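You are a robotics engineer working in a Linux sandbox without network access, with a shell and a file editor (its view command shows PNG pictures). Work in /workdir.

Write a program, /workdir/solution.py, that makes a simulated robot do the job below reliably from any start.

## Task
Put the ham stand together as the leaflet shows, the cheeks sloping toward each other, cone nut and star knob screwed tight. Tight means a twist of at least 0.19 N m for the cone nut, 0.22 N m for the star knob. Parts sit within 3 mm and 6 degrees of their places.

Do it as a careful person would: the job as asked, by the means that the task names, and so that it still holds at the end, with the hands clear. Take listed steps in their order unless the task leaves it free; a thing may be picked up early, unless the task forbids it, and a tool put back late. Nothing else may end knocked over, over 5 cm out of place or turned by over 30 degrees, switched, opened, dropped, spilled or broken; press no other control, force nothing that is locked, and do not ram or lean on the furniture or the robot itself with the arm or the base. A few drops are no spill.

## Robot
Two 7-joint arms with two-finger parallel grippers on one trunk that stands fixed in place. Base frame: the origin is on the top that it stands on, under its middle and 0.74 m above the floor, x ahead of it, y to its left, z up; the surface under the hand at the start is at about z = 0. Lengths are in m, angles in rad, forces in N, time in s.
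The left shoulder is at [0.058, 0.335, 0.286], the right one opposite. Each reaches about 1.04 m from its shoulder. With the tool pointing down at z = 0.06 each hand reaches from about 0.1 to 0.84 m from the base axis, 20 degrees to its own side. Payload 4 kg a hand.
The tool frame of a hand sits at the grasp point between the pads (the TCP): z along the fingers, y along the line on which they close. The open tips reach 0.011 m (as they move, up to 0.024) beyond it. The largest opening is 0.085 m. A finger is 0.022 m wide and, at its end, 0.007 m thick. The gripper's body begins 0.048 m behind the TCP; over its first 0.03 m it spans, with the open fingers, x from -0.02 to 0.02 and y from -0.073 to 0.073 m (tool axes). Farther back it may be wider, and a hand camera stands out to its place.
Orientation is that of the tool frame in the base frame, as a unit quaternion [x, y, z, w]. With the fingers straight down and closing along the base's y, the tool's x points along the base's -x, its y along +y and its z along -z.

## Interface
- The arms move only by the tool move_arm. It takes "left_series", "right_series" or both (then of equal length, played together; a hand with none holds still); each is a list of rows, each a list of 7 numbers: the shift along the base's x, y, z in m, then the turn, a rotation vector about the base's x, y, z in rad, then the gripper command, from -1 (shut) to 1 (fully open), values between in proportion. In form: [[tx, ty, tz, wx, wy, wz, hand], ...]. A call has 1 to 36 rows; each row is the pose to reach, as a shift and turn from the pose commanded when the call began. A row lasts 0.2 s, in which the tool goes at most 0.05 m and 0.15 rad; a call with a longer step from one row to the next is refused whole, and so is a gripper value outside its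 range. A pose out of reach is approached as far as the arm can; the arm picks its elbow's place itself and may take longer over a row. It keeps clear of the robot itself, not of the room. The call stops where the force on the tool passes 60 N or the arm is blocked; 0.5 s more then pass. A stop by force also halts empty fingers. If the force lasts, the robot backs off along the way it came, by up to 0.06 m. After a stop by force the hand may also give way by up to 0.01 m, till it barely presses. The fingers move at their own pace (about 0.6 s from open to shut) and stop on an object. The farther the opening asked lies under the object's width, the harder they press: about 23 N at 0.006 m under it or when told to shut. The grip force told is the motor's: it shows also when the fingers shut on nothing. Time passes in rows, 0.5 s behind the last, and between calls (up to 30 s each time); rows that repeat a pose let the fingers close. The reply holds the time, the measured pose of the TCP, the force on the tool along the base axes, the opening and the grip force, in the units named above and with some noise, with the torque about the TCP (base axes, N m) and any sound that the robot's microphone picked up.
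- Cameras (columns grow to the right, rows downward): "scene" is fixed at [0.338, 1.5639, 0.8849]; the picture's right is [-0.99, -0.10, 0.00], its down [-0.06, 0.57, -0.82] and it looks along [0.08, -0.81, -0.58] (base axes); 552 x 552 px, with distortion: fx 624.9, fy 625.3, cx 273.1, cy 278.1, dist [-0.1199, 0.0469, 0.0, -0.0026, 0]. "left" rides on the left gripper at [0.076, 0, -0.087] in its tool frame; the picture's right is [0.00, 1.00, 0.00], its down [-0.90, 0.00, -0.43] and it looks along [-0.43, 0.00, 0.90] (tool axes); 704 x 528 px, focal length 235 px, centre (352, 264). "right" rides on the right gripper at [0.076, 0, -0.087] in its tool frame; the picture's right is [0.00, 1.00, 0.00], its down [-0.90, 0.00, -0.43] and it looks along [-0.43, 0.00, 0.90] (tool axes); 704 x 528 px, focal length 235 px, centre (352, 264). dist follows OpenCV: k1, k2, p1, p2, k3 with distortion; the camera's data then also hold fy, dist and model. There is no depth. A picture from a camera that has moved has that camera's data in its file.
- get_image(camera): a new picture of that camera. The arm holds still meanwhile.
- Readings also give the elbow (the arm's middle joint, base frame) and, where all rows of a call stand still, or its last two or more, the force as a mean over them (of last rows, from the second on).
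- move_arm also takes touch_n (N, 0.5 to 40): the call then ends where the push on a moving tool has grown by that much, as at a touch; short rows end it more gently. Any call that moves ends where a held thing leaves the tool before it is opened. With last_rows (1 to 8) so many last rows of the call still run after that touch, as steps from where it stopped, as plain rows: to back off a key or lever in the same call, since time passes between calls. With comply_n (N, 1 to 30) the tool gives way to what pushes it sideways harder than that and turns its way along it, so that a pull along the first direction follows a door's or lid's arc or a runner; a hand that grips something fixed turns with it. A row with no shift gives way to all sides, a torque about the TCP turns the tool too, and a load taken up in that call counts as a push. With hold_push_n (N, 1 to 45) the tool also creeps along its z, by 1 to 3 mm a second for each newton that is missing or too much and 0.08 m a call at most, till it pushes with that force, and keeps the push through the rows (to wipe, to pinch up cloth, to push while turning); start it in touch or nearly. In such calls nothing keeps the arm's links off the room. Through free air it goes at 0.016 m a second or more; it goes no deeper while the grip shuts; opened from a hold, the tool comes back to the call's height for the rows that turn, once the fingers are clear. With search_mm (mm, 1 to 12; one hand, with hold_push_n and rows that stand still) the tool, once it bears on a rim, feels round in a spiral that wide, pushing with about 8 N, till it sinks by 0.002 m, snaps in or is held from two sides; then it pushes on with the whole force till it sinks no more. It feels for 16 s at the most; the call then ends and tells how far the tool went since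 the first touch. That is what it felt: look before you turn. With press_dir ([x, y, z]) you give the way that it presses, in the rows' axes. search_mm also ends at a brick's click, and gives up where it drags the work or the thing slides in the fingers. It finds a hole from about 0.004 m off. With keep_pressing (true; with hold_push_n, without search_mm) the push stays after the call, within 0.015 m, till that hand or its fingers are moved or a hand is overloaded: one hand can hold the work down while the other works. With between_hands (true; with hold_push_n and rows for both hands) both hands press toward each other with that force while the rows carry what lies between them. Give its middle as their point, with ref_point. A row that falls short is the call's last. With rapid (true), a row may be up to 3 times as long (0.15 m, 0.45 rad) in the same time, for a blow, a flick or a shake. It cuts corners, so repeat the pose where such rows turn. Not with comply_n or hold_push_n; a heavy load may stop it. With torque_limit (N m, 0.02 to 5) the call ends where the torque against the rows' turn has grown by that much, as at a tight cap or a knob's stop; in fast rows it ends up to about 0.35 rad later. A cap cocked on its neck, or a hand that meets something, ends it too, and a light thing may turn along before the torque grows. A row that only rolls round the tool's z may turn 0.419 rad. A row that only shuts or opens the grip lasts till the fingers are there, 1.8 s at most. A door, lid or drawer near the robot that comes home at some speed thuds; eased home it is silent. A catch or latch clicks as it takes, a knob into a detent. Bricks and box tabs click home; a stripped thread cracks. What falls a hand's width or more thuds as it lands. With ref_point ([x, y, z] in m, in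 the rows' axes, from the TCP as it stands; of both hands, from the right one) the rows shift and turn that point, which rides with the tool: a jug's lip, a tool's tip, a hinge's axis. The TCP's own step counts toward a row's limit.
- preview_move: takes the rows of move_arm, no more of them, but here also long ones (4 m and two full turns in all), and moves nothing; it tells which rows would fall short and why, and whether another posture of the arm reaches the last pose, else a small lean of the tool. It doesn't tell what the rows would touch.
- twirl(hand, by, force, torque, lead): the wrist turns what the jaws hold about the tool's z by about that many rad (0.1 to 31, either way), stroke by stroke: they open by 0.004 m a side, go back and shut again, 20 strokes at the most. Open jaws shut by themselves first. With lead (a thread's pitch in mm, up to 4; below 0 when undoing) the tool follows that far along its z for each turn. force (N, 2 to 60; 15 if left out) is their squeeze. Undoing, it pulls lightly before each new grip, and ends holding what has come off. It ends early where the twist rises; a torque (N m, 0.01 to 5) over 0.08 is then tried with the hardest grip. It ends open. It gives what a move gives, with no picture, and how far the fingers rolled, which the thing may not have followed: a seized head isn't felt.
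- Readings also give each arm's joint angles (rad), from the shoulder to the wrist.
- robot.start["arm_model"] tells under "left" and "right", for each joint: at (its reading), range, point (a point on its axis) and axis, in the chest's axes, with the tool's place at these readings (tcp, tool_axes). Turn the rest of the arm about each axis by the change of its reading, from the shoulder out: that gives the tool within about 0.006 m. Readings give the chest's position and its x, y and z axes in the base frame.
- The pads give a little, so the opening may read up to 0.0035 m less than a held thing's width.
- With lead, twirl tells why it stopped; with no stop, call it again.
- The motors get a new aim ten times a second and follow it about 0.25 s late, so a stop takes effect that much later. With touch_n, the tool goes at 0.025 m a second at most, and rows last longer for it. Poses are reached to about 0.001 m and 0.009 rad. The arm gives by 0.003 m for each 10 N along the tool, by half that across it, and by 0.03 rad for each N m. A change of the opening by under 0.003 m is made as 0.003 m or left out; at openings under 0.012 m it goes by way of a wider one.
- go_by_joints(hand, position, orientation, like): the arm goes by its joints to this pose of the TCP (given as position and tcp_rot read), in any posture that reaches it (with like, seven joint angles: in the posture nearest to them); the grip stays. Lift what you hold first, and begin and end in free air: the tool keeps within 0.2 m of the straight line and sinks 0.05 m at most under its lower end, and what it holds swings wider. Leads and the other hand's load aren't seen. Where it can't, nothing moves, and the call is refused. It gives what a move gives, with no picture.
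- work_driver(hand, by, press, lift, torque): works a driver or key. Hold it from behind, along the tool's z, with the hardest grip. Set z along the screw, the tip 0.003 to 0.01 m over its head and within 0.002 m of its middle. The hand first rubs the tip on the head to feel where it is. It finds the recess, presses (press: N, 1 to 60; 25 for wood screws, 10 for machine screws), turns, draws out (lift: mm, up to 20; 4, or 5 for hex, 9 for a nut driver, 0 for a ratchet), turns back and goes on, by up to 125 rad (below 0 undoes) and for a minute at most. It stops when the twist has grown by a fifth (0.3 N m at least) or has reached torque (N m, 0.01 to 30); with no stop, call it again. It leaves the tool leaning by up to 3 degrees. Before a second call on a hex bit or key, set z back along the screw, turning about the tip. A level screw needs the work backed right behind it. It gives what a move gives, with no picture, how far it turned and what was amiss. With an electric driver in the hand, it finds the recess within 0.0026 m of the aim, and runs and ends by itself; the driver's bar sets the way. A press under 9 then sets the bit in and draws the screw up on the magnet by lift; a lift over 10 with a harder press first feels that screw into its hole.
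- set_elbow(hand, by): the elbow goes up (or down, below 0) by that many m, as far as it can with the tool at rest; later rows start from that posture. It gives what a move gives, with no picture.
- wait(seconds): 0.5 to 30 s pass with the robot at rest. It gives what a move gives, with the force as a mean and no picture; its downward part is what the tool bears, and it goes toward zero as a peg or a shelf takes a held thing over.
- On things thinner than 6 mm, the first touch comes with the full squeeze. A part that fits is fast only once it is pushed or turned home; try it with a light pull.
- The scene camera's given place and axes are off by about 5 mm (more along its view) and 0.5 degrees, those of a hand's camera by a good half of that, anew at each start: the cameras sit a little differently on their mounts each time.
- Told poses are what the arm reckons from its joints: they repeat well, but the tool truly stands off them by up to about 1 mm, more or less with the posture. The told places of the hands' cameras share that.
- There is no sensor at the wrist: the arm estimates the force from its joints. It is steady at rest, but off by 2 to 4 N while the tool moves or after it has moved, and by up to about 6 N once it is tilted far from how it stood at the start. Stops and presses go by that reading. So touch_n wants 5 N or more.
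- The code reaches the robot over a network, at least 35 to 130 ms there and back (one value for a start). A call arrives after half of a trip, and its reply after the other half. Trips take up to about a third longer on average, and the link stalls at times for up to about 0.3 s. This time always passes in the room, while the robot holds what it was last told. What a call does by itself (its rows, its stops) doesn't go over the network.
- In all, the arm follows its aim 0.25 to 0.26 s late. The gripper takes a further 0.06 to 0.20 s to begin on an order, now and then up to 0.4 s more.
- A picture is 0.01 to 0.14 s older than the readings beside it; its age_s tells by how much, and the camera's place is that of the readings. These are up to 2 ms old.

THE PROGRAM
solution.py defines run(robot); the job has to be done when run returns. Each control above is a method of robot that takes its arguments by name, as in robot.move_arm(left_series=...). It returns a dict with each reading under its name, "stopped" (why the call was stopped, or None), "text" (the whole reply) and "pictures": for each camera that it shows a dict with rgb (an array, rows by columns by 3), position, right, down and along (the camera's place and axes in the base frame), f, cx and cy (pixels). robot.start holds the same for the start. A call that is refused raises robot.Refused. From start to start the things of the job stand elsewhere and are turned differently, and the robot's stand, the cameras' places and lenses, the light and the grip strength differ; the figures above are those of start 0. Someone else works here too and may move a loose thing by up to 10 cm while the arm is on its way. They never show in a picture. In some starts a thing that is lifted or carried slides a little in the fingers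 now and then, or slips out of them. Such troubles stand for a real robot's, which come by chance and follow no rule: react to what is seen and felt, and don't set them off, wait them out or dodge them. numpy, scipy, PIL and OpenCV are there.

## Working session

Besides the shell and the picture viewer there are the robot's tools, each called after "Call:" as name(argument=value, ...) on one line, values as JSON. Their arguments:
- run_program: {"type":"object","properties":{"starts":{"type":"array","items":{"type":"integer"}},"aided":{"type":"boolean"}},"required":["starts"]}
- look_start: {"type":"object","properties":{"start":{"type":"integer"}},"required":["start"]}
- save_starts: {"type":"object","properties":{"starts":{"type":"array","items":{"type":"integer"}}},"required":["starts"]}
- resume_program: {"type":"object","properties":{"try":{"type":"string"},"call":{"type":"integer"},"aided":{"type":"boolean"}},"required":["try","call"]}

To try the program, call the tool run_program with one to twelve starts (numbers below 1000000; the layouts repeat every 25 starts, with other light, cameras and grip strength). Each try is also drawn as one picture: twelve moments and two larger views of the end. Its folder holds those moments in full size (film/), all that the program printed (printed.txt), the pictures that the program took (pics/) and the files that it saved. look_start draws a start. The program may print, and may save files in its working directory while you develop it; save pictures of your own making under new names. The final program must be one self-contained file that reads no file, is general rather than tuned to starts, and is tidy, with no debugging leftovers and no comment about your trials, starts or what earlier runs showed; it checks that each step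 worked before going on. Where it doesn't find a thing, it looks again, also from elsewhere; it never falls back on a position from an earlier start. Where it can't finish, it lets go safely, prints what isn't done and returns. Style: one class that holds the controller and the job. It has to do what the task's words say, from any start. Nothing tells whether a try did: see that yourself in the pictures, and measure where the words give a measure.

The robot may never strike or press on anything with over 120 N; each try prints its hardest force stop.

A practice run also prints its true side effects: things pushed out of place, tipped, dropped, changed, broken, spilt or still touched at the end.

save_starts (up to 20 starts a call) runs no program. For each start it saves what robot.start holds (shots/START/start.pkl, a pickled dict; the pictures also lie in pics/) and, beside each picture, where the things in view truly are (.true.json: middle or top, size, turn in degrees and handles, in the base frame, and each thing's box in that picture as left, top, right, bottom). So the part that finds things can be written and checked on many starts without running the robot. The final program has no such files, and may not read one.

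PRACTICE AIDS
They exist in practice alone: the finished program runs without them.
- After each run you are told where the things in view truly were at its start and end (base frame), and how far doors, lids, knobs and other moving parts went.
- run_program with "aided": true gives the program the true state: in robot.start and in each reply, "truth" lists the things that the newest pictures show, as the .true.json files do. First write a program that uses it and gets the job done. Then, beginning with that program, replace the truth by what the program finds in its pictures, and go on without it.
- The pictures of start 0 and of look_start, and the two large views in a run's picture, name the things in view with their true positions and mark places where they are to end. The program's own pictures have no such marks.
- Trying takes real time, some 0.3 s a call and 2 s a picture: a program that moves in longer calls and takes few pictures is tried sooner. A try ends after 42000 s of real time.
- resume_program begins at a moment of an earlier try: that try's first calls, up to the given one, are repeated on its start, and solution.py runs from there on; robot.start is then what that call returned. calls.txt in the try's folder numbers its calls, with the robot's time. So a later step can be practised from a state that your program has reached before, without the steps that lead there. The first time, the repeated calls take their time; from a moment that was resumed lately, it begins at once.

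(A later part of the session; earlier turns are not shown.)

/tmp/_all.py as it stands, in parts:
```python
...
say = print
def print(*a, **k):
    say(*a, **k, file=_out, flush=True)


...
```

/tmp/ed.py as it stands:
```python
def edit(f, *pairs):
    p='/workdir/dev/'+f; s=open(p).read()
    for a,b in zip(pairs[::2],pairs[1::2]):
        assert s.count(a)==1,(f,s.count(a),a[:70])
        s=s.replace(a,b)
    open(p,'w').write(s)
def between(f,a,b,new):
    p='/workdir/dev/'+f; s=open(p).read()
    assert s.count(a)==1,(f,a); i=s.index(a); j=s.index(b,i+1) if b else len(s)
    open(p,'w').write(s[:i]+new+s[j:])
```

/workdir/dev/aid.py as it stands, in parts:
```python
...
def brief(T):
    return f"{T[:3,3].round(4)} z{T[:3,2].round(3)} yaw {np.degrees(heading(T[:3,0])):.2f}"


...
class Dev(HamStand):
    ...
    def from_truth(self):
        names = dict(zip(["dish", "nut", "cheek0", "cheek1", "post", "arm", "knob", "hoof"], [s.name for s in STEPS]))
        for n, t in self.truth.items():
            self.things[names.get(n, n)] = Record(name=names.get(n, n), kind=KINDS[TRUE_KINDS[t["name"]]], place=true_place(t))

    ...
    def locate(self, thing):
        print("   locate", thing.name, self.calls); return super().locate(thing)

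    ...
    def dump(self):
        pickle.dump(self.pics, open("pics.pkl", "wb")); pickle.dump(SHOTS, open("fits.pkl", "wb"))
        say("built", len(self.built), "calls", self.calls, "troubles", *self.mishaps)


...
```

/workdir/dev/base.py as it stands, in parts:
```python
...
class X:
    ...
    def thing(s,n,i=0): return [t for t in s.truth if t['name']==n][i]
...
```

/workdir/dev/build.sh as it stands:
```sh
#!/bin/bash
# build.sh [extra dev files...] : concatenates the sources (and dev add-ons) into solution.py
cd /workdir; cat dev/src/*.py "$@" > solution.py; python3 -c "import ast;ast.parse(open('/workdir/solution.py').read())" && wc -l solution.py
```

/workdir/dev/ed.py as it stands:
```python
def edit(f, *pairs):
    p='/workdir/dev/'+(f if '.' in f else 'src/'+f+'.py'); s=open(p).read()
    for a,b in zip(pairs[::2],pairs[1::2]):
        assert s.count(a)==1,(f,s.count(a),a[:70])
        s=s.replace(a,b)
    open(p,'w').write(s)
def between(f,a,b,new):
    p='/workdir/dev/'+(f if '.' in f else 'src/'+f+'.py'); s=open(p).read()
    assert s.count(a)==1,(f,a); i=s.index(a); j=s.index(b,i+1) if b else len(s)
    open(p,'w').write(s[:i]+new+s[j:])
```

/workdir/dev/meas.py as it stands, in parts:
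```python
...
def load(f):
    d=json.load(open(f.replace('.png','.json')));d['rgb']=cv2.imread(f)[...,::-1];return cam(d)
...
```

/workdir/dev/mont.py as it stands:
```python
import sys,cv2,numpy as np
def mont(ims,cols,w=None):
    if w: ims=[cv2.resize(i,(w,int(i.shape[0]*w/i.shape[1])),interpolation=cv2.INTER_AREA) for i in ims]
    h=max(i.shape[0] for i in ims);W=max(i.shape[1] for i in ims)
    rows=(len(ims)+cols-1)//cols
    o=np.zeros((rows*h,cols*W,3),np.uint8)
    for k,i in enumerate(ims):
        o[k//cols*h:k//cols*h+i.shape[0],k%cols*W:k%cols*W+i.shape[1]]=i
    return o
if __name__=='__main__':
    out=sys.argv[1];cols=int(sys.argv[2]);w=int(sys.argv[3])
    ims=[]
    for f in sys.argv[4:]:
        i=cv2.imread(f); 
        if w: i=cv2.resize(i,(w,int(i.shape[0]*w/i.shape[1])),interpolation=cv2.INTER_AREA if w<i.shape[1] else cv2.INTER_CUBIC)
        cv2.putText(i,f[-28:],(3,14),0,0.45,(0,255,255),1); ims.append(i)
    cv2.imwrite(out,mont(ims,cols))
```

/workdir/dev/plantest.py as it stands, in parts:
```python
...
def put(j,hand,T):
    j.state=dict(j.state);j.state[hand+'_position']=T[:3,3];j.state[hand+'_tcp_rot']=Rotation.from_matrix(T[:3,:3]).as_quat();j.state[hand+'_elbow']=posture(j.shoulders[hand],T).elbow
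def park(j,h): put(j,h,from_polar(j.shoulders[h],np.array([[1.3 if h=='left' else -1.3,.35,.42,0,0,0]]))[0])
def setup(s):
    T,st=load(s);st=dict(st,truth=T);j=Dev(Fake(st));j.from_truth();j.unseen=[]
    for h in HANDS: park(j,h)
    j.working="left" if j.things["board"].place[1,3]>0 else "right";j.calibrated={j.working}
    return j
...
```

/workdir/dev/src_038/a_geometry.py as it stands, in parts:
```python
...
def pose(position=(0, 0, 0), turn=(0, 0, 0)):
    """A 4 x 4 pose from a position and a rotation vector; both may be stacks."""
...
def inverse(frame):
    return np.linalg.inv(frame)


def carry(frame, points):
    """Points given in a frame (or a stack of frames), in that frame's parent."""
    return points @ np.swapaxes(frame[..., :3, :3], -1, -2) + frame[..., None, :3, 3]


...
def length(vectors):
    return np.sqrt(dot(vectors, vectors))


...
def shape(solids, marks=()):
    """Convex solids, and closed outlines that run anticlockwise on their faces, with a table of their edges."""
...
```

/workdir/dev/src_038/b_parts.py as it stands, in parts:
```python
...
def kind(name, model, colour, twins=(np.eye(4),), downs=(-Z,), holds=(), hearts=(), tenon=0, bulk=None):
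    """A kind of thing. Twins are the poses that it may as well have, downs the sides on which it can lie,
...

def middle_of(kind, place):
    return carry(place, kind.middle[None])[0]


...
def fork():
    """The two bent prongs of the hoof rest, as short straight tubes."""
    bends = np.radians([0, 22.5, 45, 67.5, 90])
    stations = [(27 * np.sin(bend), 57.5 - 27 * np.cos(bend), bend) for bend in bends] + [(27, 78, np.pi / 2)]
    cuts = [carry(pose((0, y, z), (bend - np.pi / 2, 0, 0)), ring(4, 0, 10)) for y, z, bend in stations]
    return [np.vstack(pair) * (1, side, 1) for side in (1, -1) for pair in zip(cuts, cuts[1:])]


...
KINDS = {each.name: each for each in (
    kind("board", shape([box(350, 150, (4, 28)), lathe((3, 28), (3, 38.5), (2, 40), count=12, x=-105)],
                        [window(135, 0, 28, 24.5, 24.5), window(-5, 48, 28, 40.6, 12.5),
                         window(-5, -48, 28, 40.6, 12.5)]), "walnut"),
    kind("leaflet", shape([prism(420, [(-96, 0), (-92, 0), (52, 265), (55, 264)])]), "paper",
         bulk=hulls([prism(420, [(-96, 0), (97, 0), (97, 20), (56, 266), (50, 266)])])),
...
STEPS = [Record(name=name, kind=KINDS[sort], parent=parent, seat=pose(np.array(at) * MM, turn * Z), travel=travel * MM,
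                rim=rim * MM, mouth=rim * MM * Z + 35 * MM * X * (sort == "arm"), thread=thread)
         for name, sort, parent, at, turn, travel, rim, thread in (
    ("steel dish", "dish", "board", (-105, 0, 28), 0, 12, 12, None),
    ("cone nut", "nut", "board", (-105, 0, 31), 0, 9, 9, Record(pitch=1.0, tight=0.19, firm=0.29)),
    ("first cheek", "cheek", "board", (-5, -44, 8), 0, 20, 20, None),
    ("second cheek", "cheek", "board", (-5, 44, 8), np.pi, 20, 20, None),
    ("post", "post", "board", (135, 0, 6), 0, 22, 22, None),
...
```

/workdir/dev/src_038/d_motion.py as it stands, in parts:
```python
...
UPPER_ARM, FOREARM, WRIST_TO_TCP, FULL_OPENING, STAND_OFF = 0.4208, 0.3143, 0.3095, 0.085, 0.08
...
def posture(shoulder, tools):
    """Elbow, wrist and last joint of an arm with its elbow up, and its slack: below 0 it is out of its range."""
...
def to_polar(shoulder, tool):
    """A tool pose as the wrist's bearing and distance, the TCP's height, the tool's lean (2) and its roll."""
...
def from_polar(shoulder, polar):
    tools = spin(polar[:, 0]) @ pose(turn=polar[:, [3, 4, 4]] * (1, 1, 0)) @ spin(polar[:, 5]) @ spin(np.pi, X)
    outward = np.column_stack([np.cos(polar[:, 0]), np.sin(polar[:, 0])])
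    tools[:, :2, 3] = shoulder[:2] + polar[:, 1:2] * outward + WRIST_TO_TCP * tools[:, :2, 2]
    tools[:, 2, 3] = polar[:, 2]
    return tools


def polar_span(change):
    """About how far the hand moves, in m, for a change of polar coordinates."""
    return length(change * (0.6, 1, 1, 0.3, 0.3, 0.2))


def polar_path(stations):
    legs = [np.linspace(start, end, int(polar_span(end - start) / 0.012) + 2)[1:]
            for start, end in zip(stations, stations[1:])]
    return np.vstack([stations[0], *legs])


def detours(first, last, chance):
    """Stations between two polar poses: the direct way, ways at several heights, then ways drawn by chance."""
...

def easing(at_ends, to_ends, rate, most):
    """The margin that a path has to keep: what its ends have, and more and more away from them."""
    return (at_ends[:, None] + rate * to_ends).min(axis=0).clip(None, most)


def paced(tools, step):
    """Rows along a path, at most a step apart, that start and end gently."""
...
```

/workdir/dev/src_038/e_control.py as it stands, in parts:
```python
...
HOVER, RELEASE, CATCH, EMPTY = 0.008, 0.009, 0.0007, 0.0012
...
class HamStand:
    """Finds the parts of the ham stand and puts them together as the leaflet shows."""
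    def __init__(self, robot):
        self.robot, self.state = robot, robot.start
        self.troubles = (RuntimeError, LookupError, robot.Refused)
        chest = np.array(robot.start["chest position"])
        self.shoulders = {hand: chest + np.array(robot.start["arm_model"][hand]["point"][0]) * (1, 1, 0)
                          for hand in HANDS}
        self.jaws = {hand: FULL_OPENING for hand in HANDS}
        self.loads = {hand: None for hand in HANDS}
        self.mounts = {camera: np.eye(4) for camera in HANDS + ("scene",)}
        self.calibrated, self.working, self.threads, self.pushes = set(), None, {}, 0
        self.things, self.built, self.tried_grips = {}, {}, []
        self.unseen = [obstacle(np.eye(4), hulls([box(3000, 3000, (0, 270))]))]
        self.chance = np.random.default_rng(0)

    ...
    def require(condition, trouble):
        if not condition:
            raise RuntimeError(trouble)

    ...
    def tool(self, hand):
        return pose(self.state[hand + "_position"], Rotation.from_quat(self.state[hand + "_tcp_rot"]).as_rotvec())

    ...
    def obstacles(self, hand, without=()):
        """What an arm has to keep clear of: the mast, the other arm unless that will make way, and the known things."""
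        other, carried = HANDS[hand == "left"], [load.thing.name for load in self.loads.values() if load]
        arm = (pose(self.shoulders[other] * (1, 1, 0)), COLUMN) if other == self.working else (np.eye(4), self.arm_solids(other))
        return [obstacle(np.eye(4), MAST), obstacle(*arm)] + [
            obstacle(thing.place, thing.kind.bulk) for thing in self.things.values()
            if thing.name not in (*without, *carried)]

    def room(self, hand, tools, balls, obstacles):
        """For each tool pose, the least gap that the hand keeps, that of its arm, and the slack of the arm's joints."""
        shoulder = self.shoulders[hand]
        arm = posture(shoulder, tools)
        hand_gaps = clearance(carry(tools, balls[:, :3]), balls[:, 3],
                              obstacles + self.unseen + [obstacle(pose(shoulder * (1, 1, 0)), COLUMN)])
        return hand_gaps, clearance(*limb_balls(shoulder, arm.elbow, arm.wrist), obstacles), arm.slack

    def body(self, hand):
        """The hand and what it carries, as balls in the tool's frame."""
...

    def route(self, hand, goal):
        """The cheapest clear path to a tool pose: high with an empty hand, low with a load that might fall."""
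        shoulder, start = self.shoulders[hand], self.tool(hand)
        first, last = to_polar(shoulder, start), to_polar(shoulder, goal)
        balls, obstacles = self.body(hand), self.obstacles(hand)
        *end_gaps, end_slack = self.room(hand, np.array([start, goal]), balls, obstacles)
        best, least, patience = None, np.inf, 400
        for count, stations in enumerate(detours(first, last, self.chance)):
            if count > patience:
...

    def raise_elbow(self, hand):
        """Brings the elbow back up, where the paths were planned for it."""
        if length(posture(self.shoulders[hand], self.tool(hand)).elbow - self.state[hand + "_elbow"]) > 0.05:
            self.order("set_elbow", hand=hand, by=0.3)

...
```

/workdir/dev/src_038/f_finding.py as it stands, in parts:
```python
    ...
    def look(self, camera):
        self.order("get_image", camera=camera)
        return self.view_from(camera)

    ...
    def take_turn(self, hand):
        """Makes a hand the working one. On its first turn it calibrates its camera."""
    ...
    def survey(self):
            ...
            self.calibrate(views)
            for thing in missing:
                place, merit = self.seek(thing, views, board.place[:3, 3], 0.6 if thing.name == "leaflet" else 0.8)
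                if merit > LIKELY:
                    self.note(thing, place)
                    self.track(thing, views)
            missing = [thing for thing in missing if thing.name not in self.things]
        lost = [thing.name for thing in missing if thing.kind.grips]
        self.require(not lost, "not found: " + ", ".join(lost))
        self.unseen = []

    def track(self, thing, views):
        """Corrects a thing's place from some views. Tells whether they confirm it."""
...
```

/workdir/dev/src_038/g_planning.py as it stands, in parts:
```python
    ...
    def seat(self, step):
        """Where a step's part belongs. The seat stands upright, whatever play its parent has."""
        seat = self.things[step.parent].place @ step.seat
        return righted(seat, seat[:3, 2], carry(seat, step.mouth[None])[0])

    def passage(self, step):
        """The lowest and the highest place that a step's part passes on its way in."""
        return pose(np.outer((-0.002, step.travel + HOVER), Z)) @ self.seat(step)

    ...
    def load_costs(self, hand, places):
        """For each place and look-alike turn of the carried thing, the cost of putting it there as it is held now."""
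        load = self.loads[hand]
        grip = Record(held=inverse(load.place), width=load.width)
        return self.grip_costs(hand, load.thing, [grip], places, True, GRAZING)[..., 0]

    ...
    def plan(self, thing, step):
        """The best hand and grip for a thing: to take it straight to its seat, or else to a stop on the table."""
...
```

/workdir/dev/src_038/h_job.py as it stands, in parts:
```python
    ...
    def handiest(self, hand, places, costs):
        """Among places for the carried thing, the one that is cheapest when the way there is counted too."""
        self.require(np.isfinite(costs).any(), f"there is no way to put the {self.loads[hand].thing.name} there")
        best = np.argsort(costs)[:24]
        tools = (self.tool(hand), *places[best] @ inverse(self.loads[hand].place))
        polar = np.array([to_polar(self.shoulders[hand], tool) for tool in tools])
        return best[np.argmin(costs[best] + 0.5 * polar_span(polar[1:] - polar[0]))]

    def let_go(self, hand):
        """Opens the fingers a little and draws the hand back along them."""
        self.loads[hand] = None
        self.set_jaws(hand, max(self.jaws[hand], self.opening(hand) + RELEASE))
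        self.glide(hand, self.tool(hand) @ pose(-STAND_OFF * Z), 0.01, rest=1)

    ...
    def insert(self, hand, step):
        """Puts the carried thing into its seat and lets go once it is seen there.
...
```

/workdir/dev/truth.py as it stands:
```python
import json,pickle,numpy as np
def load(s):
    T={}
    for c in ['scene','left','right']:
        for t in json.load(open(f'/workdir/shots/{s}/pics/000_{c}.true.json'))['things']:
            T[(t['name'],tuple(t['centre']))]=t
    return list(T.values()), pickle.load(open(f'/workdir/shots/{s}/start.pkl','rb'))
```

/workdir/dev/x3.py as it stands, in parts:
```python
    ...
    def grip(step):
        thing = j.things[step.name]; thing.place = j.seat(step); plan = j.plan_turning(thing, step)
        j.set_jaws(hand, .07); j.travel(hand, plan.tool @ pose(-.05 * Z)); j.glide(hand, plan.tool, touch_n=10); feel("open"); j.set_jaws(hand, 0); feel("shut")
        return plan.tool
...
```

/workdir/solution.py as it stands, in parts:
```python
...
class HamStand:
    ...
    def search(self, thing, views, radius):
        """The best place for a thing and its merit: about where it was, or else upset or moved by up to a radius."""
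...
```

```bash
cd /workdir && cat > dev/drops.py <<'E'
import glob,re,numpy as np
rows=[]
for f in sorted(glob.glob('/workdir/runs/0*/log.txt')):
    L=open(f).read().split('\n')
    for i,l in enumerate(L):
        if 'left the tool' in l and 'move_arm' in l and (x:=re.search(r'\} \[([^\]]*)\]',l)):
            p=np.array(x[1].replace(',',' ').split(),float)
            if abs(p).max()<2: p*=1000
            nm=None
            for m in L[i+1:i+4]:
                if x:=re.search(r'the (.*?) slipped out',m): nm=x[1]
            if not nm: continue
            q=None
            for m in L[i+1:i+120]:
                if m.startswith('   plan') or m.startswith('====='): break
                if (x:=re.match(r'    track '+nm+r' .*? at \[([^\]]*)\]',m)): q=np.array(x[1].split(),float)
            if q is not None: rows.append((nm.split()[-1],p[2],np.linalg.norm((q-p)[:2]),f.split('/')[3]))
for k in sorted({r[0] for r in rows}):
    print(k,' '.join(f'{r[1]:.0f}>{r[2]:.0f}' for r in sorted(rows) if r[0]==k))
E
python3 dev/drops.py; cat dev/plantest.py | head -40; sed -n '/^def read_cues/,/^def likeness/p' solution.py
```

```text
import sys;sys.path.insert(0,'/workdir/dev')
from lib import *
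import lib
from truth import load
class Fake:
    Refused=OSError
    def __init__(s,st): s.start=st;s.st=dict(st);s.n=0
    def move_arm(s,**a):
        for h in HANDS:
            if h+'_series' in a:
                R=np.array(a[h+'_series']);r=R[-1];s.n+=len(R)
                D=np.vstack([np.zeros(7),R]);assert len(R)<=36 and length(np.diff(D[:,:3],axis=0)).max()<.05
                T=pose(s.st[h+'_position'],(Rotation.from_rotvec(r[3:6])*Rotation.from_quat(s.st[h+'_tcp_rot'])).as_rotvec());T[:3,3]+=r[:3]
                s.st.update({h+'_position':T[:3,3],h+'_tcp_rot':Rotation.from_matrix(T[:3,:3]).as_quat(),h+'_gripper_width':(r[6]+1)*.0425,
                  h+'_elbow':posture(np.array([.06,.33 if h=='left' else -.33,.286]),T).elbow})
        return dict(s.st,text='',stopped=None)
    def set_elbow(s,**a): return dict(s.st,text='',stopped=None)
    def get_image(s,camera): return dict(text='',stopped=None,pictures=s.start['pictures'])
def put(j,hand,T):
    j.state=dict(j.state);j.state[hand+'_position']=T[:3,3];j.state[hand+'_tcp_rot']=Rotation.from_matrix(T[:3,:3]).as_quat();j.state[hand+'_elbow']=posture(j.shoulders[hand],T).elbow
def park(j,h): put(j,h,from_polar(j.shoulders[h],np.array([[1.3 if h=='left' else -1.3,.35,.42,0,0,0]]))[0])
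def setup(s):
    T,st=load(s);st=dict(st,truth=T);j=Dev(Fake(st));j.from_truth();j.unseen=[]
    for h in HANDS: park(j,h)
    j.working="left" if j.things["board"].place[1,3]>0 else "right";j.calibrated={j.working}
    return j
if __name__=='__main__':
  for s in map(int,sys.argv[1:]) if len(sys.argv)>1 else range(25):
    j=setup(s);out=[];t0=time.time()
    for step in STEPS:
        if step.name not in j.things or step.parent not in j.things: out.append(step.kind.name+':?');continue
        t=j.things[step.name];txt=step.kind.name+':'
        for k in range(4):
            p=HamStand.plan(j,t,step)
            if not np.isfinite(p.cost): txt+='FAIL';break
            T=t.place@p.twin@p.grip.tool
            txt+=f"{p.hand[0]}{p.cost:.0f}/{np.degrees(np.arccos(-T[2,2].clip(-1,1))):.0f}"
            if p.direct:break
            stops,rest,_=j.stops(t,step)
            c=j.grip_costs(p.hand,t,[p.grip],stops,True)[...,0].min(1)+rest
def read_cues(view):
    """Notes how much each pixel looks like each material, and how far it is from an edge of each slant."""
    red, green, blue = cv2.split(np.log(cv2.GaussianBlur(view.rgb.astype(np.float32), (0, 0), 1.0) + 6))
    tones = np.dstack([red - blue, green - (red + blue) / 2, (red + green + blue) / 3])
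    grey = (np.abs(tones - (0.02, 0.015, 4.9)) < (0.3, 0.07, 0.55)).all(axis=2)
    tones -= np.median(tones[grey], axis=0) if grey.any() else (0.02, 0.015, 4.9)
    fits = {name: (1 + (((tones - np.float32(mean)) / np.float32(spread)) ** 2).sum(axis=2) / 6) ** -4
            for name, (mean, spread) in MATERIALS.items()}
    total = sum(fits.values()) + 0.01
    view.cues.update({name: each / total for name, each in fits.items()})

    across, down = (cv2.Sobel(view.planes, -1, *axis) / (4 * view.planes[..., :1] + 160) for axis in ((1, 0), (0, 1)))
    slant = np.arctan2(2 * dot(across, down), dot(across, across) - dot(down, down)) / 2
    slope = 1000 * np.sqrt(dot(across, across) + dot(down, down))
    edges = cv2.Canny(np.int16(slope * np.cos(slant)), np.int16(slope * np.sin(slant)), 35, 60, L2gradient=True) > 0
    alike = [edges & (np.cos(2 * (slant - index * np.pi / SLANTS)) > np.cos(0.62)) for index in range(SLANTS)]
    view.cues["edges"] = np.float16([cv2.distanceTransform(np.uint8(~each), cv2.DIST_L2, 3).clip(0, 99) for each in alike])


def rays_of(view, across, down):
    return np.stack([across - view.centre[0], down - view.centre[1], np.full(across.shape, view.focal)], -1) / view.focal


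def depth_map(view):
    """For every second pixel, the depth of the nearest among the view's screens."""
    depth = np.full(view.size[::-1] // 2, np.inf, np.float32)
    for frame, screen, skin in view.screens:
        local = inverse(eye_of(view)) @ frame
        for corners, planes in zip(screen.solids, screen.planes):
            corners, planes = carry(local, corners), np.float32(planes @ inverse(local))
            pixels = project(view, corners)[0] / 2
            low, high = (np.clip(end, 0, view.size // 2).astype(int) for end in (pixels.min(0) - 3, pixels.max(0) + 4))
            if corners[:, 2].max() > 0.02:
                rates = np.float32(rays_of(view, *2 * np.mgrid[low[1]:high[1], low[0]:high[0]][::-1])) @ planes[:, :3].T
                crossing = (skin - planes[:, 3]) / np.where(rates == 0, 1e-9, rates)
                enters, leaves = np.where(rates < 0, crossing, 0).max(-1), np.where(rates >= 0, crossing, 9).min(-1)
                patch = depth[low[1]:high[1], low[0]:high[0]]
                np.minimum(patch, np.where(enters < leaves, enters, np.inf), out=patch)
    return depth


@functools.cache
def aspects(name):
    """How a kind of thing looks from all sides: points on its edges, on its faces and just beside its outline."""
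    kind, chance = KINDS[name], np.random.default_rng(0)
    heights, angles = np.linspace(-0.993, 0.993, 150), 2.4 * np.arange(150)
    sides = np.column_stack([np.sqrt(1 - heights ** 2) * np.cos(angles), np.sqrt(1 - heights ** 2) * np.sin(angles), heights])
    distance, found = 0.25 + kind.radius, []
    for side in sides:
        eye = pose(kind.middle + distance * side, Rotation.align_vectors([-side], [Z])[0].as_rotvec())
        view = Record(told=eye, mount=np.eye(4), size=np.array([160, 160]), centre=np.array([80, 80]), screens=[],
                      focal=60 * 0.25 / kind.radius)
        edges = visible_edges(kind.model, np.eye(4), view, 1.5)
        weights = np.cumsum(edges.weight * (1 + edges.outline))
        chosen = chance.permutation(np.searchsorted(weights, (np.arange(64) + 0.5) / 64 * weights[-1]))
        view.screens = [(np.eye(4), kind.model, 0)]
        depth = depth_map(view).clip(0, 9)
        margin = np.ones((2 * int(2 + 0.05 / kind.radius) + 1,) * 2)
        wider, widest = cv2.erode(depth, np.ones((3, 3))), cv2.erode(depth, margin)
        patches = []
        for mask in (depth < 9, (widest < 9) & (wider == 9)):
            rows, columns = np.argwhere(mask)[chance.permutation(np.linspace(0, mask.sum() - 1, 32).astype(int))].T
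            reach = np.where(depth < 9, depth, widest)[rows, columns, None]
            patches.append(carry(eye, rays_of(view, 2 * columns, 2 * rows) * reach))
        found.append((edges.points[chosen], edges.along[chosen], *patches))
    edges, along, within, beside = map(np.float32, zip(*found))
    return Record(sides=np.float32(sides), edges=edges, along=along, within=within, beside=beside)


def probe(view, local):
    """The pixels of points in the camera's frame, and whether the view shows them."""
    pixels, inside = project(view, local)
    columns, rows = np.moveaxis(np.where(inside[..., None], pixels + 0.5, 0).astype(np.intp), -1, 0)
    return rows, columns, inside & (local[..., 2] < view.depth[rows // 2, columns // 2] - 0.002)


def likeness(kind, places, views, blur, count=64, benefit=0.0):
```

```bash
cd /workdir && ls -d runs/* | sed 's/_start.*//' | sort | uniq -c | tr '\n' ' '; echo; ls runs/*/log.txt | wc -l; grep -h -A6 "left the tool" runs/02[5-9]*/log.txt | cut -c1-260 | head -40
```

```text
      1 runs/003       1 runs/004       1 runs/005       1 runs/006       1 runs/007       1 runs/008       1 runs/009       1 runs/010       1 runs/011       1 runs/012       1 runs/013       1 runs/014       1 runs/015       8 runs/017       3 runs/018       3 runs/019       4 runs/020       1 runs/021       1 runs/022       1 runs/023       8 runs/024      11 runs/025      12 runs/026       1 runs/027      12 runs/028      12 runs/029       4 runs/030       3 runs/031      12 runs/032      12 runs/033       1 runs/034       1 runs/035      12 runs/036       1 runs/037      12 runs/038       1 runs/039       1 runs/040 
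78
  [124] move_arm {} [568.2 -579.4 74.9] F [-2.3, -1.0, -0.9] T [0.11, -0.42, -0.14] w 0.0 26.2 stopped in row 9 (right hand): the held thing left the tool; the commanded pose is now the measured one
cone nut: the cone nut slipped out of the fingers; trying again
!! TROUBLE 124 RuntimeError: the cone nut slipped out of the fingers
   review 126
   locate cone nut 130
    regain cone nut merit 0.89 moved [2.4 3.9 0.3] 1.2deg err [0.7 -0.6 -0.5] tilt 90/90 dyaw 0 #37 1.2s
    track cone nut 0.81/1 moved [0.0 -0.1 -0.3] [ 0.  -0.1  0.2] err [0.7 -0.6 -0.8] tilt 90/90 dyaw 0 #38
--
  [650] move_arm {} [391.3 -63.8 146.2] F [-1.7, -0.6, -2.6] T [0.16, -0.38, -0.09] w 0.0 29.6 stopped in row 4 (right hand): the held thing left the tool; the commanded pose is now the measured one
star knob: the star knob slipped out of the fingers; trying again
!! TROUBLE 650 RuntimeError: the star knob slipped out of the fingers
   review 652
   locate star knob 656
    regain star knob merit 0.00 moved [-0.4 1.1 0.0] 0.0deg err [42.0 -69.5 1.2] tilt 5/180 dyaw 0 <<<BAD #136 0.7s
    seek star knob v2 r0.12 merit 0.81 err [1.2 0.3 -0.7] tilt 180/180 dyaw 0 #137 0.5s
--
  [942] move_arm {} [529.1 -489.0 60.7] F [-1.9, 0.1, -0.4] T [-0.02, -0.26, -0.15] w 0.0116 2.4 stopped in row 6 (right hand): the held thing left the tool; the commanded pose is now the measured one
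star knob: the star knob slipped out of the fingers; trying again
!! TROUBLE 942 RuntimeError: the star knob slipped out of the fingers
   review 944
   locate star knob 948
    regain star knob merit 0.81 moved [-0.5 1.0 -0.7] 0.8deg err [0.6 0.0 -0.6] tilt 179/180 dyaw 0 #193 0.8s
    track star knob 0.62/4 moved [0.1 0.0 0.6] [-0.1  0.7  8. ] err [0.5 0.1 -0.0] tilt 180/180 dyaw 0 #194
--
  [618] move_arm {} [548.3 -418.5 173.8] F [0.9, -0.7, -0.3] T [0.08, 0.03, -0.08] w 0.0416 29.1 stopped in row 8 (right hand): the held thing left the tool; the commanded pose is now the measured one
   review 620
   locate star knob 624
    regain star knob merit 0.01 moved [2.4 1.0 -1.9] 0.1deg err [23.9 29.9 -10.9] tilt 0/102 dyaw 0 <<<BAD #139 0.8s
    seek star knob v2 r0.12 merit 0.36 err [-0.7 -2.0 -1.3] tilt 90/102 dyaw 0 #140 0.6s
    regain star knob merit 0.02 moved [3.6 2.7 -6.8] 1.6deg err [25.1 31.6 -15.7] tilt 2/102 dyaw 0 <<<BAD #141 0.4s
    seek star knob v2 r0.12 tumbled merit 0.36 err [-3.6 -4.9 19.2] tilt 98/102 dyaw 0 <<<BAD #142 0.6s
--
  [106] move_arm {} [760.7 -449.3 51.5] F [3.4, -1.7, 0.6] T [0.03, 0.35, -0.36] w 0.0 18.9 stopped in row 5 (right hand): the held thing left the tool; the commanded pose is now the measured one
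steel dish: the steel dish slipped out of the fingers; trying again
!! TROUBLE 106 RuntimeError: the steel dish slipped out of the fingers
   review 108
   locate steel dish 112
    regain steel dish merit 0.84 moved [-2.0 -4.7 -1.5] 0.5deg err [-0.8 0.6 -1.3] tilt 1/0 dyaw 0 #28 0.8s
    track steel dish 0.69/1 moved [-0.1 -0.1 1.4] [-0.6 -0.2 -0.3] err [-0.9 0.5 0.1] tilt 0/0 dyaw 0 #29
--
```

```bash
cd /workdir && cat > dev/drops.py <<'E'
import glob,re,pickle,os,numpy as np
rows=[]
for f in sorted(glob.glob('/workdir/runs/0[2-9]*/log.txt')):
    L=open(f).read().split('\n');pk=f.replace('log.txt','pics.pkl')
    if not os.path.exists(pk): continue
    pics=None
    for i,l in enumerate(L):
        if 'left the tool' in l and 'move_arm' in l and (x:=re.search(r'\} \[([^\]]*)\]',l)):
            p=np.array(x[1].replace(',',' ').split(),float)
            nm=None
            for m in L[i+1:i+4]:
                if x:=re.search(r'the (.*?) slipped out',m): nm=x[1]
            if not nm: continue
            n=None
            for m in L[i+1:i+200]:
                if m.startswith('   plan'): break
                if (x:=re.match(r'   locate '+nm+r' (\d+)',m)): n=int(x[1])
            else: n=None
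            if n is None: rows.append((nm.split()[-1],p[2],9999,f));continue
            pics=pics or pickle.load(open(pk,'rb'))
            later=[q for q in pics if q['call']>n]
            if len(later)>2: rows.append((nm.split()[-1],p[2],np.linalg.norm(1000*later[2]['things'][nm][:2,3]-p[:2]),f))
for k in sorted({r[0] for r in rows}):
    print(k,' '.join(f'{r[1]:.0f}>{r[2]:.0f}' for r in sorted(rows) if r[0]==k))
E
python3 dev/drops.py
```

```text
arm 68>13 70>35 72>17 78>23 101>26 114>41 167>15 175>25
cheek 81>26 93>53 122>51 139>145 140>67 140>44 140>115
dish 52>62 54>61 65>64 70>65 73>51 76>82 131>56 141>49
knob 61>1 146>82 150>53 246>186
nut 61>58 63>27 63>35 70>182 73>55 75>20 75>20 75>46 75>6 76>24 127>58 139>19 140>55 400>164
post 240>12 240>38 240>121
rest 94>5
```

```bash
cd /workdir && cat dev/ed.py dev/lib.py | head -60 && cat > dev/peril.py <<'E'
"""peril.py SEED [LAYOUT...]: how exposed the carried parts are to a fall off the table, over a whole job"""
from plantest import *
def bounds(j):
    P=np.vstack([carry(t.place,t.kind.outline) for t in j.things.values()]+list(j.shoulders.values()))[:,:2]
    return ConvexHull(P).equations
seed=int(sys.argv[1]);tot={};G=[];T0=0;N=0
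for s in map(int,sys.argv[2:]) if len(sys.argv)>2 else range(25):
    j=setup(s);rng=np.random.default_rng(100*seed+s);out=[];t0=time.time()
    for k,name in (('knob','star knob'),('hoof','hoof rest')): j.things.setdefault(name,Record(name=name,kind=KINDS[k],place=pose((.3,.05+.1*(k=='hoof'),0))))
    for o in j.things.values(): o.place=pose(rng.normal(size=3)*(.0015,.0015,0))@o.place
    B=j.bounds=bounds(j)
    for step in STEPS:
        t=j.things[step.name];txt=step.kind.name+':'
        for k in range(4):
            p=HamStand.plan(j,t,step);h=p.hand
            if not np.isfinite(p.cost): txt+='NONE';break
            if h!=j.working: park(j,j.working);j.working=h
            t.place=t.place@p.twin;T=t.place@p.grip.tool
            put(j,h,pose(.045*Z)@T);j.state[h+'_gripper_width']=p.grip.width
            j.loads[h]=load=Record(thing=t,width=p.grip.width,place=inverse(p.grip.held),grip=p.grip);t.place=j.tool(h)@load.place
            if p.direct: places,c,up=j.seat(step)@t.kind.twins,j.load_costs(h,j.passage(step)).max(axis=0),step.travel+HOVER+.02
            else:
                stops,rest,_=j.stops(t,step);c=(j.load_costs(h,stops)+rest.clip(None,70)[:,None]).ravel();places,up=(stops[:,None]@t.kind.twins).reshape(-1,4,4),.03
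            if not np.isfinite(c).any(): txt+='NOPUT';j.loads[h]=None;break
            P=places[j.handiest(h,places,c)];t1=time.process_time();r=j.route(h,pose(up*Z)@P@inverse(load.place));T0+=time.process_time()-t1;N+=1
            if r is None: txt+='NOROUTE'
            else:
                q=paced(r,.03);m=middle_of(t.kind,np.eye(4));pts=carry(q@load.place,m[None])[:,0]
                ins=-(pts[:,:2]@B[:,:2].T+B[:,2]).max(1);e=np.exp(-(ins+.04)/(.02+.5*pts[:,2])).clip(None,2).sum()*.2
                g=np.min(j.room(h,r,j.body(h),j.obstacles(h))[:2],axis=0);n=len(g);G.append(g[n//4:3*n//4+1].min())
                a=tot.setdefault(step.kind.name,np.zeros(4));a+=(e,len(q)*.2,pts[:,2].sum()*.2,1);txt+=f'{e:.2f}'
            j.loads[h]=None;t.place=P;put(j,h,P@inverse(load.place)@pose(-STAND_OFF*Z))
            if p.direct: break
            txt+='>'
        t.place=j.seat(step);j.built[step.name]=t;out.append(txt)
    say(s,' '.join(out),flush=True)
for k,a in tot.items(): say(k,f'exposure {a[0]:.1f} time {a[1]:.0f} mean height {a[2]/a[1]:.3f} carries {a[3]:.0f}')
say('mid gaps mm',np.round(1000*np.percentile(G,[0,5,25,50])),f'cpu/route {T0/N:.1f}')
E
cd dev && time python3 peril.py 1 > /tmp/peril_old.txt 2>&1; cat /tmp/peril_old.txt
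```

```text
def edit(f, *pairs):
    p='/workdir/dev/'+(f if '.' in f else 'src/'+f+'.py'); s=open(p).read()
    for a,b in zip(pairs[::2],pairs[1::2]):
        assert s.count(a)==1,(f,s.count(a),a[:70])
        s=s.replace(a,b)
    open(p,'w').write(s)
def between(f,a,b,new):
    p='/workdir/dev/'+(f if '.' in f else 'src/'+f+'.py'); s=open(p).read()
    assert s.count(a)==1,(f,a); i=s.index(a); j=s.index(b,i+1) if b else len(s)
    open(p,'w').write(s[:i]+new+s[j:])
import glob,sys,os
for f in sorted(glob.glob('/workdir/dev/src/*.py')):
    pass
_src=''.join(open(f).read() for f in sorted(glob.glob('/workdir/dev/src/*.py')))+open('/workdir/dev/aid.py').read()
open('/tmp/_all.py','w').write(_src)
exec(compile(_src,'/tmp/_all.py','exec'))
from mont import mont
def rundir(n): return glob.glob(f'/workdir/runs/{n:03d}_*' if isinstance(n,int) else f'/workdir/runs/{n[0]:03d}_start{n[1]}')[0]
class Pic(dict):
    def __missing__(s,k):
        if k!='rgb':raise KeyError(k)
        s['rgb']=cv2.imread(s['file'])[...,::-1];return s['rgb']
def pics(n):
    F=sorted(glob.glob(rundir(n)+'/pics/*.png'),key=lambda f:int(os.path.basename(f).split('_')[0]));P=pickle.load(open(rundir(n)+'/pics.pkl','rb'))
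    return [Pic(p,file=f) for p,f in zip(P,F[len(F)-len(P):])]
def pic(n,call): return min(pics(n),key=lambda p:abs(p['call']-call))
def saved(n,name='state'): return Record(**pickle.load(open(rundir(n)+f'/{name}.pkl','rb')))
def tool_of(p):
    h=p['camera'];return pose(p['state'][h+'_position'],Rotation.from_quat(p['state'][h+'_tcp_rot']).as_rotvec())
def view_of(p,mounts=None):
    v=make_view(p)
    v.mount=p.get('mount',np.eye(4)).copy() if mounts is None else mounts[p['camera']];v.held={};v.aim=None
    if p['camera'] in HANDS: v.screens=[(tool_of(p),hand_screens(p['state'][p['camera']+'_gripper_width']),0.0007)]
    return v
def show(ims,cols,f='/workdir/v/a.png'): cv2.imwrite(f,mont(ims,cols))
0 dish:0.19 nut:0.50>0.89 cheek:0.63 cheek:0.72 post:0.21 arm:0.82>1.18 knob:0.80 hoof:1.21
1 dish:1.43>0.18 nut:0.07>0.33 cheek:0.30 cheek:0.79 post:0.79 arm:0.93 knob:1.50 hoof:0.58
2 dish:0.14 nut:0.55>0.67 cheek:5.33 cheek:0.24 post:0.80 arm:0.70 knob:1.43 hoof:0.74
3 dish:2.04 nut:0.74>0.13 cheek:1.98 cheek:0.06>0.04 post:0.19 arm:1.26 knob:1.07 hoof:2.11
4 dish:0.14 nut:0.69>0.25 cheek:0.30 cheek:0.32 post:1.09 arm:0.62 knob:0.89 hoof:3.93
5 dish:0.28 nut:0.53 cheek:0.62 cheek:0.23 post:0.89 arm:0.58 knob:0.40 hoof:1.20
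6 dish:0.03 nut:0.03>0.13 cheek:0.52 cheek:0.61 post:0.21 arm:1.67 knob:0.68 hoof:6.38
7 dish:0.23 nut:NONE cheek:0.94 cheek:0.35 post:0.48 arm:1.03 knob:0.99 hoof:0.65
8 dish:0.28 nut:0.02>0.19 cheek:0.88 cheek:0.25 post:1.14 arm:2.60 knob:1.18 hoof:1.17
9 dish:0.06 nut:0.46 cheek:0.68 cheek:1.18 post:2.98 arm:0.01>0.90 knob:1.38 hoof:1.84
10 dish:1.41 nut:0.50>0.40 cheek:0.03 cheek:0.35 post:0.63 arm:3.87 knob:2.04 hoof:2.43
11 dish:0.39 nut:0.67 cheek:0.63 cheek:0.35 post:0.61 arm:2.99 knob:1.54 hoof:6.34
12 dish:0.09 nut:1.62>0.67 cheek:1.74 cheek:0.19 post:1.06 arm:1.23 knob:0.97 hoof:2.48
13 dish:0.20 nut:0.88>1.91 cheek:1.41 cheek:0.33 post:0.72 arm:1.17 knob:0.82 hoof:0.72
14 dish:0.10 nut:0.54>0.83 cheek:0.78 cheek:0.24 post:0.38 arm:1.27 knob:0.66 hoof:0.60
15 dish:0.05 nut:0.69>0.42 cheek:0.54>0.26 cheek:0.39>0.25 post:0.10 arm:1.77 knob:1.11 hoof:2.09
16 dish:0.24 nut:0.42>0.41 cheek:0.12 cheek:6.91 post:4.62 arm:4.55 knob:1.43 hoof:1.31
17 dish:0.22 nut:0.34>0.28 cheek:0.71 cheek:0.11 post:0.37 arm:2.64 knob:1.40 hoof:4.42
18 dish:0.13 nut:0.58>0.14 cheek:1.90 cheek:0.52 post:0.37 arm:1.64 knob:0.56 hoof:1.89
19 dish:1.23 nut:0.02>0.03 cheek:0.33 cheek:0.53 post:1.15 arm:3.55 knob:1.41 hoof:0.70
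20 dish:0.61 nut:5.80>0.42 cheek:0.22 cheek:0.26 post:0.97 arm:1.39 knob:0.74 hoof:1.58
21 dish:0.39 nut:0.41>0.94 cheek:0.48 cheek:0.43 post:1.16 arm:2.13 knob:0.80 hoof:0.90
22 dish:0.28 nut:0.50>0.15 cheek:0.63 cheek:2.22 post:1.46 arm:4.42 knob:1.81 hoof:1.18
23 dish:1.48 nut:0.18>0.54 cheek:1.65 cheek:0.29 post:0.67 arm:2.97 knob:0.52 hoof:4.58
24 dish:0.19 nut:0.33>0.61 cheek:1.45 cheek:0.05 post:9.29 arm:1.08 knob:0.54 hoof:0.33>0.53
dish exposure 12.0 time 93 mean height 0.089 carries 26
nut exposure 27.4 time 252 mean height 0.095 carries 45
cheek exposure 43.3 time 259 mean height 0.115 carries 53
post exposure 32.3 time 110 mean height 0.191 carries 25
arm exposure 49.0 time 156 mean height 0.194 carries 27
knob exposure 26.7 time 90 mean height 0.193 carries 25
hoof exposure 51.9 time 150 mean height 0.206 carries 26
mid gaps mm [ 8. 17. 25. 32.] cpu/route 0.3
real	6m34.726s
user	12m55.717s
sys	0m2.850s
```

```bash
cd /workdir && diff -rq dev/src dev/src_038; cd dev && python3 - <<'E'
from ed import *
edit('d_motion','''def easing(at_ends''','''def bent(stations, chance):
    """Stations a little unlike the given ones; the ends stay."""
    if len(stations) < 6:
        leg = chance.integers(1, len(stations))
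        stations = np.insert(stations, leg, (stations[leg - 1] + stations[leg]) / 2, axis=0)
    moved = chance.uniform(size=(len(stations), 1)) < 0.5
    moved[[0, -1]] = False
    return stations + moved * chance.normal(size=np.shape(stations)) * (0.15, 0.06, 0.05, 0.1, 0.1, 0.3) * chance.uniform(0.1, 1)


def easing(at_ends''')
between('e_control','    def route(self, hand, goal):','    def raise_elbow','''    def inset(self, points):
        """How far points lie within the area over which the things were spread at first, which is surely table."""
        return -(points[..., :2] @ self.bounds[:, :2].T + self.bounds[:, 2]).max(axis=-1)

    def peril(self, points):
        """About how likely a part that fell from these points would be to bounce or roll off the table."""
        return np.exp((-(self.inset(points) + 0.04) / (0.02 + 0.5 * points[..., 2].clip(0))).clip(None, 1))

    def path_cost(self, hand, polar, balls, obstacles, ends):
        """What a path costs: an empty hand should stay high, a load low and well within the table. Infinite if it is not clear."""
        load, tools = self.loads[hand], from_polar(self.shoulders[hand], polar)
        steps = polar_span(np.diff(polar, axis=0))
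        along = np.append(0, np.cumsum(steps))
        to_ends, (*end_gaps, end_slack) = np.array([along, along[-1] - along]), ends
        if (posture(self.shoulders[hand], tools).slack < easing(end_slack.clip(None, 0) - 0.02, to_ends, 3, 0)).any():
            return np.inf
        gaps = np.array(self.room(hand, tools, balls, obstacles)[:2])
        # Near its shoulder an arm moves far less than its hand, so a narrow gap opens only slowly there.
        if (gaps < [easing(ends - 0.003, to_ends, rate, 0.005) for ends, rate in zip(end_gaps, (0.15, 0.02))]).any():
            return np.inf
        lack = ([easing(ends - 0.003, to_ends, 0.15, 0.02) for ends in end_gaps] - gaps).max(axis=1).clip(0).sum()
        sideways = length(np.diff(tools[:, :2, 3], axis=0))
        cost = along[-1] + 200 * lack + 100 * sideways @ (0.05 - gaps.min(axis=0))[1:]
        low = (carry(tools, balls[:, :3])[..., 2] - balls[:, 3]).min(axis=1)
        if not load:
            return cost + 25 * sideways @ (0.22 - low[1:]).clip(0)
        harm = 6 * (low - 0.06).clip(0) + 12 * self.peril(middle_of(load.thing.kind, tools @ load.place))
        return cost + steps @ harm[1:] + 10 * (low.max() - max(0.08, low[0], low[-1])).clip(0)

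    def route(self, hand, goal):
        """The cheapest clear path to a tool pose among many tried; with a load, the best of them is refined."""
        shoulder, start = self.shoulders[hand], self.tool(hand)
        balls, obstacles = self.body(hand), self.obstacles(hand)
        ends = self.room(hand, np.array([start, goal]), balls, obstacles)
        ways = detours(to_polar(shoulder, start), to_polar(shoulder, goal), self.chance)
        best, least = None, np.inf
        for count in range(600):
            stations = bent(best, self.chance) if best is not None and count > 40 and count % 5 else np.array(next(ways))
            cost = self.path_cost(hand, polar_path(stations), balls, obstacles, ends)
            if cost < least:
                best, least = stations, cost
            if count > 12 and count > (150 if self.loads[hand] else 12) * least:
                break
        return None if best is None else from_polar(shoulder, polar_path(best))

''')
edit('a_base' if False else [f for f in __import__('os').listdir('src') if 'def middle_of' in open('src/'+f).read()][0][:-3],
 'return carry(place, kind.middle[None])[0]','return carry(place, kind.middle[None])[..., 0, :]')
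edit('e_control','''        self.chance = np.random.default_rng(0)''','''        self.bounds, self.chance = None, np.random.default_rng(0)''')
edit('f_finding','''        self.require(not lost, "not found: " + ", ".join(lost))
        self.unseen = []''','''        self.require(not lost, "not found: " + ", ".join(lost))
        outlines = [carry(thing.place, thing.kind.outline) for thing in self.things.values()]
        self.bounds = ConvexHull(np.vstack([*outlines, *self.shoulders.values()])[:, :2]).equations
        self.unseen = []''')
edit('plantest.py','''j.calibrated={j.working}
''','''j.calibrated={j.working}
    j.bounds=ConvexHull(np.vstack([carry(t.place,t.kind.outline) for t in j.things.values()]+list(j.shoulders.values()))[:,:2]).equations
''')
E
export OMP_NUM_THREADS=1 OPENBLAS_NUM_THREADS=1; (python3 peril.py 1 2 6 7 11 16 20 > /tmp/p1.txt 2>&1 &  python3 peril.py 1 22 23 24 4 10 > /tmp/p2.txt 2>&1; wait); cat /tmp/p1.txt /tmp/p2.txt
```

```text
2 dish:0.15 nut:0.27>0.19 cheek:1.03 cheek:0.21 post:0.57 arm:0.68 knob:0.77 hoof:0.65
6 dish:0.06 nut:0.03>0.09 cheek:0.40 cheek:0.40 post:0.21 arm:0.61 knob:0.53 hoof:1.01
7 dish:0.26 nut:NONE cheek:0.47 cheek:0.16 post:0.38 arm:0.29 knob:0.43 hoof:0.40
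11 dish:0.47 nut:0.29 cheek:0.34 cheek:0.38 post:0.40 arm:0.57 knob:0.78 hoof:0.62
16 dish:0.17 nut:0.25>0.22 cheek:0.05 cheek:0.39 post:1.54 arm:1.01 knob:0.97 hoof:0.84
20 dish:0.25 nut:0.61>0.25 cheek:0.23 cheek:0.21 post:0.57 arm:0.52 knob:0.65 hoof:0.70
dish exposure 1.4 time 17 mean height 0.088 carries 6
nut exposure 2.2 time 53 mean height 0.080 carries 9
cheek exposure 4.3 time 59 mean height 0.101 carries 12
post exposure 3.7 time 27 mean height 0.159 carries 6
arm exposure 3.7 time 33 mean height 0.158 carries 6
knob exposure 4.1 time 22 mean height 0.170 carries 6
hoof exposure 4.2 time 34 mean height 0.178 carries 6
mid gaps mm [12. 20. 25. 32.] cpu/route 1.1
22 dish:0.06 nut:0.34>0.15 cheek:0.35 cheek:0.44 post:0.83 arm:0.77 knob:0.86 hoof:0.78
23 dish:0.74 nut:0.15>0.20 cheek:0.63 cheek:0.16 post:0.44 arm:0.58 knob:0.42 hoof:0.78
24 dish:0.12 nut:0.16>0.20 cheek:0.70 cheek:0.02 post:1.95 arm:0.78 knob:0.29 hoof:0.18>0.34
4 dish:0.18 nut:0.16>0.23 cheek:0.14 cheek:0.22 post:0.60 arm:0.34 knob:0.44 hoof:0.73
10 dish:0.29 nut:0.23>0.24 cheek:0.04 cheek:0.38 post:0.50 arm:0.55 knob:0.52 hoof:0.66
dish exposure 1.4 time 26 mean height 0.087 carries 5
nut exposure 2.1 time 57 mean height 0.079 carries 10
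cheek exposure 3.1 time 54 mean height 0.107 carries 10
post exposure 4.3 time 28 mean height 0.166 carries 5
arm exposure 3.0 time 33 mean height 0.141 carries 5
knob exposure 2.5 time 21 mean height 0.151 carries 5
hoof exposure 3.5 time 34 mean height 0.154 carries 6
mid gaps mm [20. 23. 27. 34.] cpu/route 1.3
```

```bash
cd /workdir && tail -5 dev/aid.py; cat dev/x7.py; cat dev/fits.py; cat > dev/x8.py <<'E'


def run(robot):
    j = Dev(robot)
    try:
        for cam in ("scene", "right", "left"): j.look(cam)
        j.from_truth(); j.unseen = []
        lost = "cone nut" if j.state["clock"] < 600 else "star knob"
        step = next(s for s in STEPS if s.name == lost)
        j.things[lost] = Record(name=lost, kind=step.kind, place=pose(j.tool("right")[:3, 3] * (1, 1, 0)))
        yaw = lambda d: (0, 0, np.radians(d))
        fixed = {"cone nut": dict(leaflet=pose((.35, -.608, 0), yaw(139)), holder=pose((.686, -.615, 0), yaw(135))),
                 "star knob": dict(leaflet=pose((.408, -.535, 0), yaw(137)), holder=pose((.756, -.545, 0), yaw(135)))}[lost]
        for n, p in fixed.items(): j.things.setdefault(n, Record(name=n, kind=KINDS[n], place=p))
        if lost == "star knob" and j.things["first cheek"].place[1, 3] < j.things["second cheek"].place[1, 3]:
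            a, b = j.things["first cheek"], j.things["second cheek"]; a.place, b.place = b.place, a.place
        j.bounds = ConvexHull(np.vstack([carry(t.place, t.kind.outline) for t in j.things.values()] + list(j.shoulders.values()))[:, :2]).equations
        j.built = {s.name: j.things[s.name] for s in STEPS[:STEPS.index(step)]}
        j.working = "right"; print({n: brief(t.place) for n, t in j.things.items()})
        j.let_go("right"); j.take_turn("right")
        for _ in range(2):
            j.things[lost].place = pose((.535, -.11, 0))
            try: j.locate(j.things[lost]); say("found", brief(j.things[lost].place))
            except LookupError as e: say(e)
    except Exception: print(traceback.format_exc()); say(traceback.format_exc()[-400:])
    j.dump()
E
dev/build.sh dev/aid.py dev/x8.py
```

```text
def run(robot):
    j = Dev(robot)
    try: j.work()
    except Exception: print(traceback.format_exc()); say(traceback.format_exc()[-400:])
    finally: j.dump()


class Dev2(Dev):
    def pick(self, thing, plan):
        self.loud = True
        for n, t in self.things.items(): print("   believed", n, brief(t.place), self.terr(t.kind, t.place))
        self.save("pick"); pickle.dump(plan, open("plan.pkl", "wb"))
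        try: super().pick(thing, plan)
        except RuntimeError as e:
            print("!!", e); self.look(plan.hand); self.look("scene"); print({n: t for n, t in self.truth.items() if n.startswith("cheek")})
            self.let_go(plan.hand); self.look(plan.hand); self.look("scene"); print({n: t for n, t in self.truth.items() if n.startswith("cheek")})
        raise KeyboardInterrupt


def run(robot):
    j = Dev2(robot)
    try: j.work()
    except KeyboardInterrupt: pass
    except Exception: print(traceback.format_exc()); say(traceback.format_exc()[-400:])
    finally: j.dump()
import sys,glob,pickle,cv2
from mont import mont
# fits.py RUN START idx...
d=f'/workdir/runs/{int(sys.argv[1]):03d}_start{sys.argv[2]}';S=pickle.load(open(d+'/fits.pkl','rb'))
idx=[]
for a in sys.argv[3:]:
    idx+=list(range(int(a.split('-')[0]),int(a.split('-')[-1])+1))
cv2.imwrite('/workdir/v/a.png',mont([cv2.imdecode(S[i],1) for i in idx],min(5,len(idx))))
2022 solution.py
```

Call:
resume_program(try="038_start248", call=163, aided=true)

```text
start 248: the program ran to its end; ended at 554 s after 121 calls; force stops 0; side effects: ham cone on the floor; picture: runs/041_start248/film.png
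truly, at the start (base frame, m): ham stand board middle [0.514, -0.329, 0.02], turned 137.0 degrees; stand post middle [0.588, -0.195, 0.1], turned -123.0 degrees; stand arm middle [0.372, -0.027, 0.009], turned 34.0 degrees; hoof rest middle [0.17, -0.155, 0.049], turned 164.0 degrees; side cheek middle [0.827, -0.663, 0.039], turned 163.0 degrees; side cheek middle [0.539, -0.558, 0.039], turned -32.0 degrees; steel dish middle [0.781, -0.439, 0.008], turned 17.0 degrees; cone nut middle [0.714, -0.519, 0.014], turned -20.0 degrees; star knob middle [0.215, 0.005, 0.014], turned -129.0 degrees; leaflet middle [0.35, -0.608, 0.133], turned 139.0 degrees; parts block middle [0.223, -0.171, 0.013], turned 164.0 degrees; cheek holder middle [0.686, -0.615, 0.013], turned 135.0 degrees
truly, at the end (base frame, m): ham stand board middle [0.514, -0.329, 0.02], turned 137.0 degrees; stand post middle [0.588, -0.195, 0.1], turned -123.0 degrees; stand arm middle [0.372, -0.027, 0.009], turned 34.0 degrees; hoof rest middle [0.17, -0.155, 0.049], turned 164.0 degrees; side cheek middle [0.827, -0.663, 0.039], turned 163.0 degrees; side cheek middle [0.539, -0.558, 0.039], turned -32.0 degrees; steel dish middle [0.59, -0.4, 0.036], turned 45.0 degrees; star knob middle [0.215, 0.005, 0.014], turned -129.0 degrees; cheek holder middle [0.686, -0.615, 0.013], turned 135.0 degrees; parts block middle [0.223, -0.171, 0.013], turned 164.0 degrees; leaflet middle [0.35, -0.608, 0.133], turned 139.0 degrees
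found [ 0.591  -0.1959  0.0046] z[-0.114  0.312  0.943] yaw -130.70
found [ 0.5854 -0.1925  0.0031] z[0.189 0.135 0.973] yaw -165.18
built 1 calls 121 troubles
```

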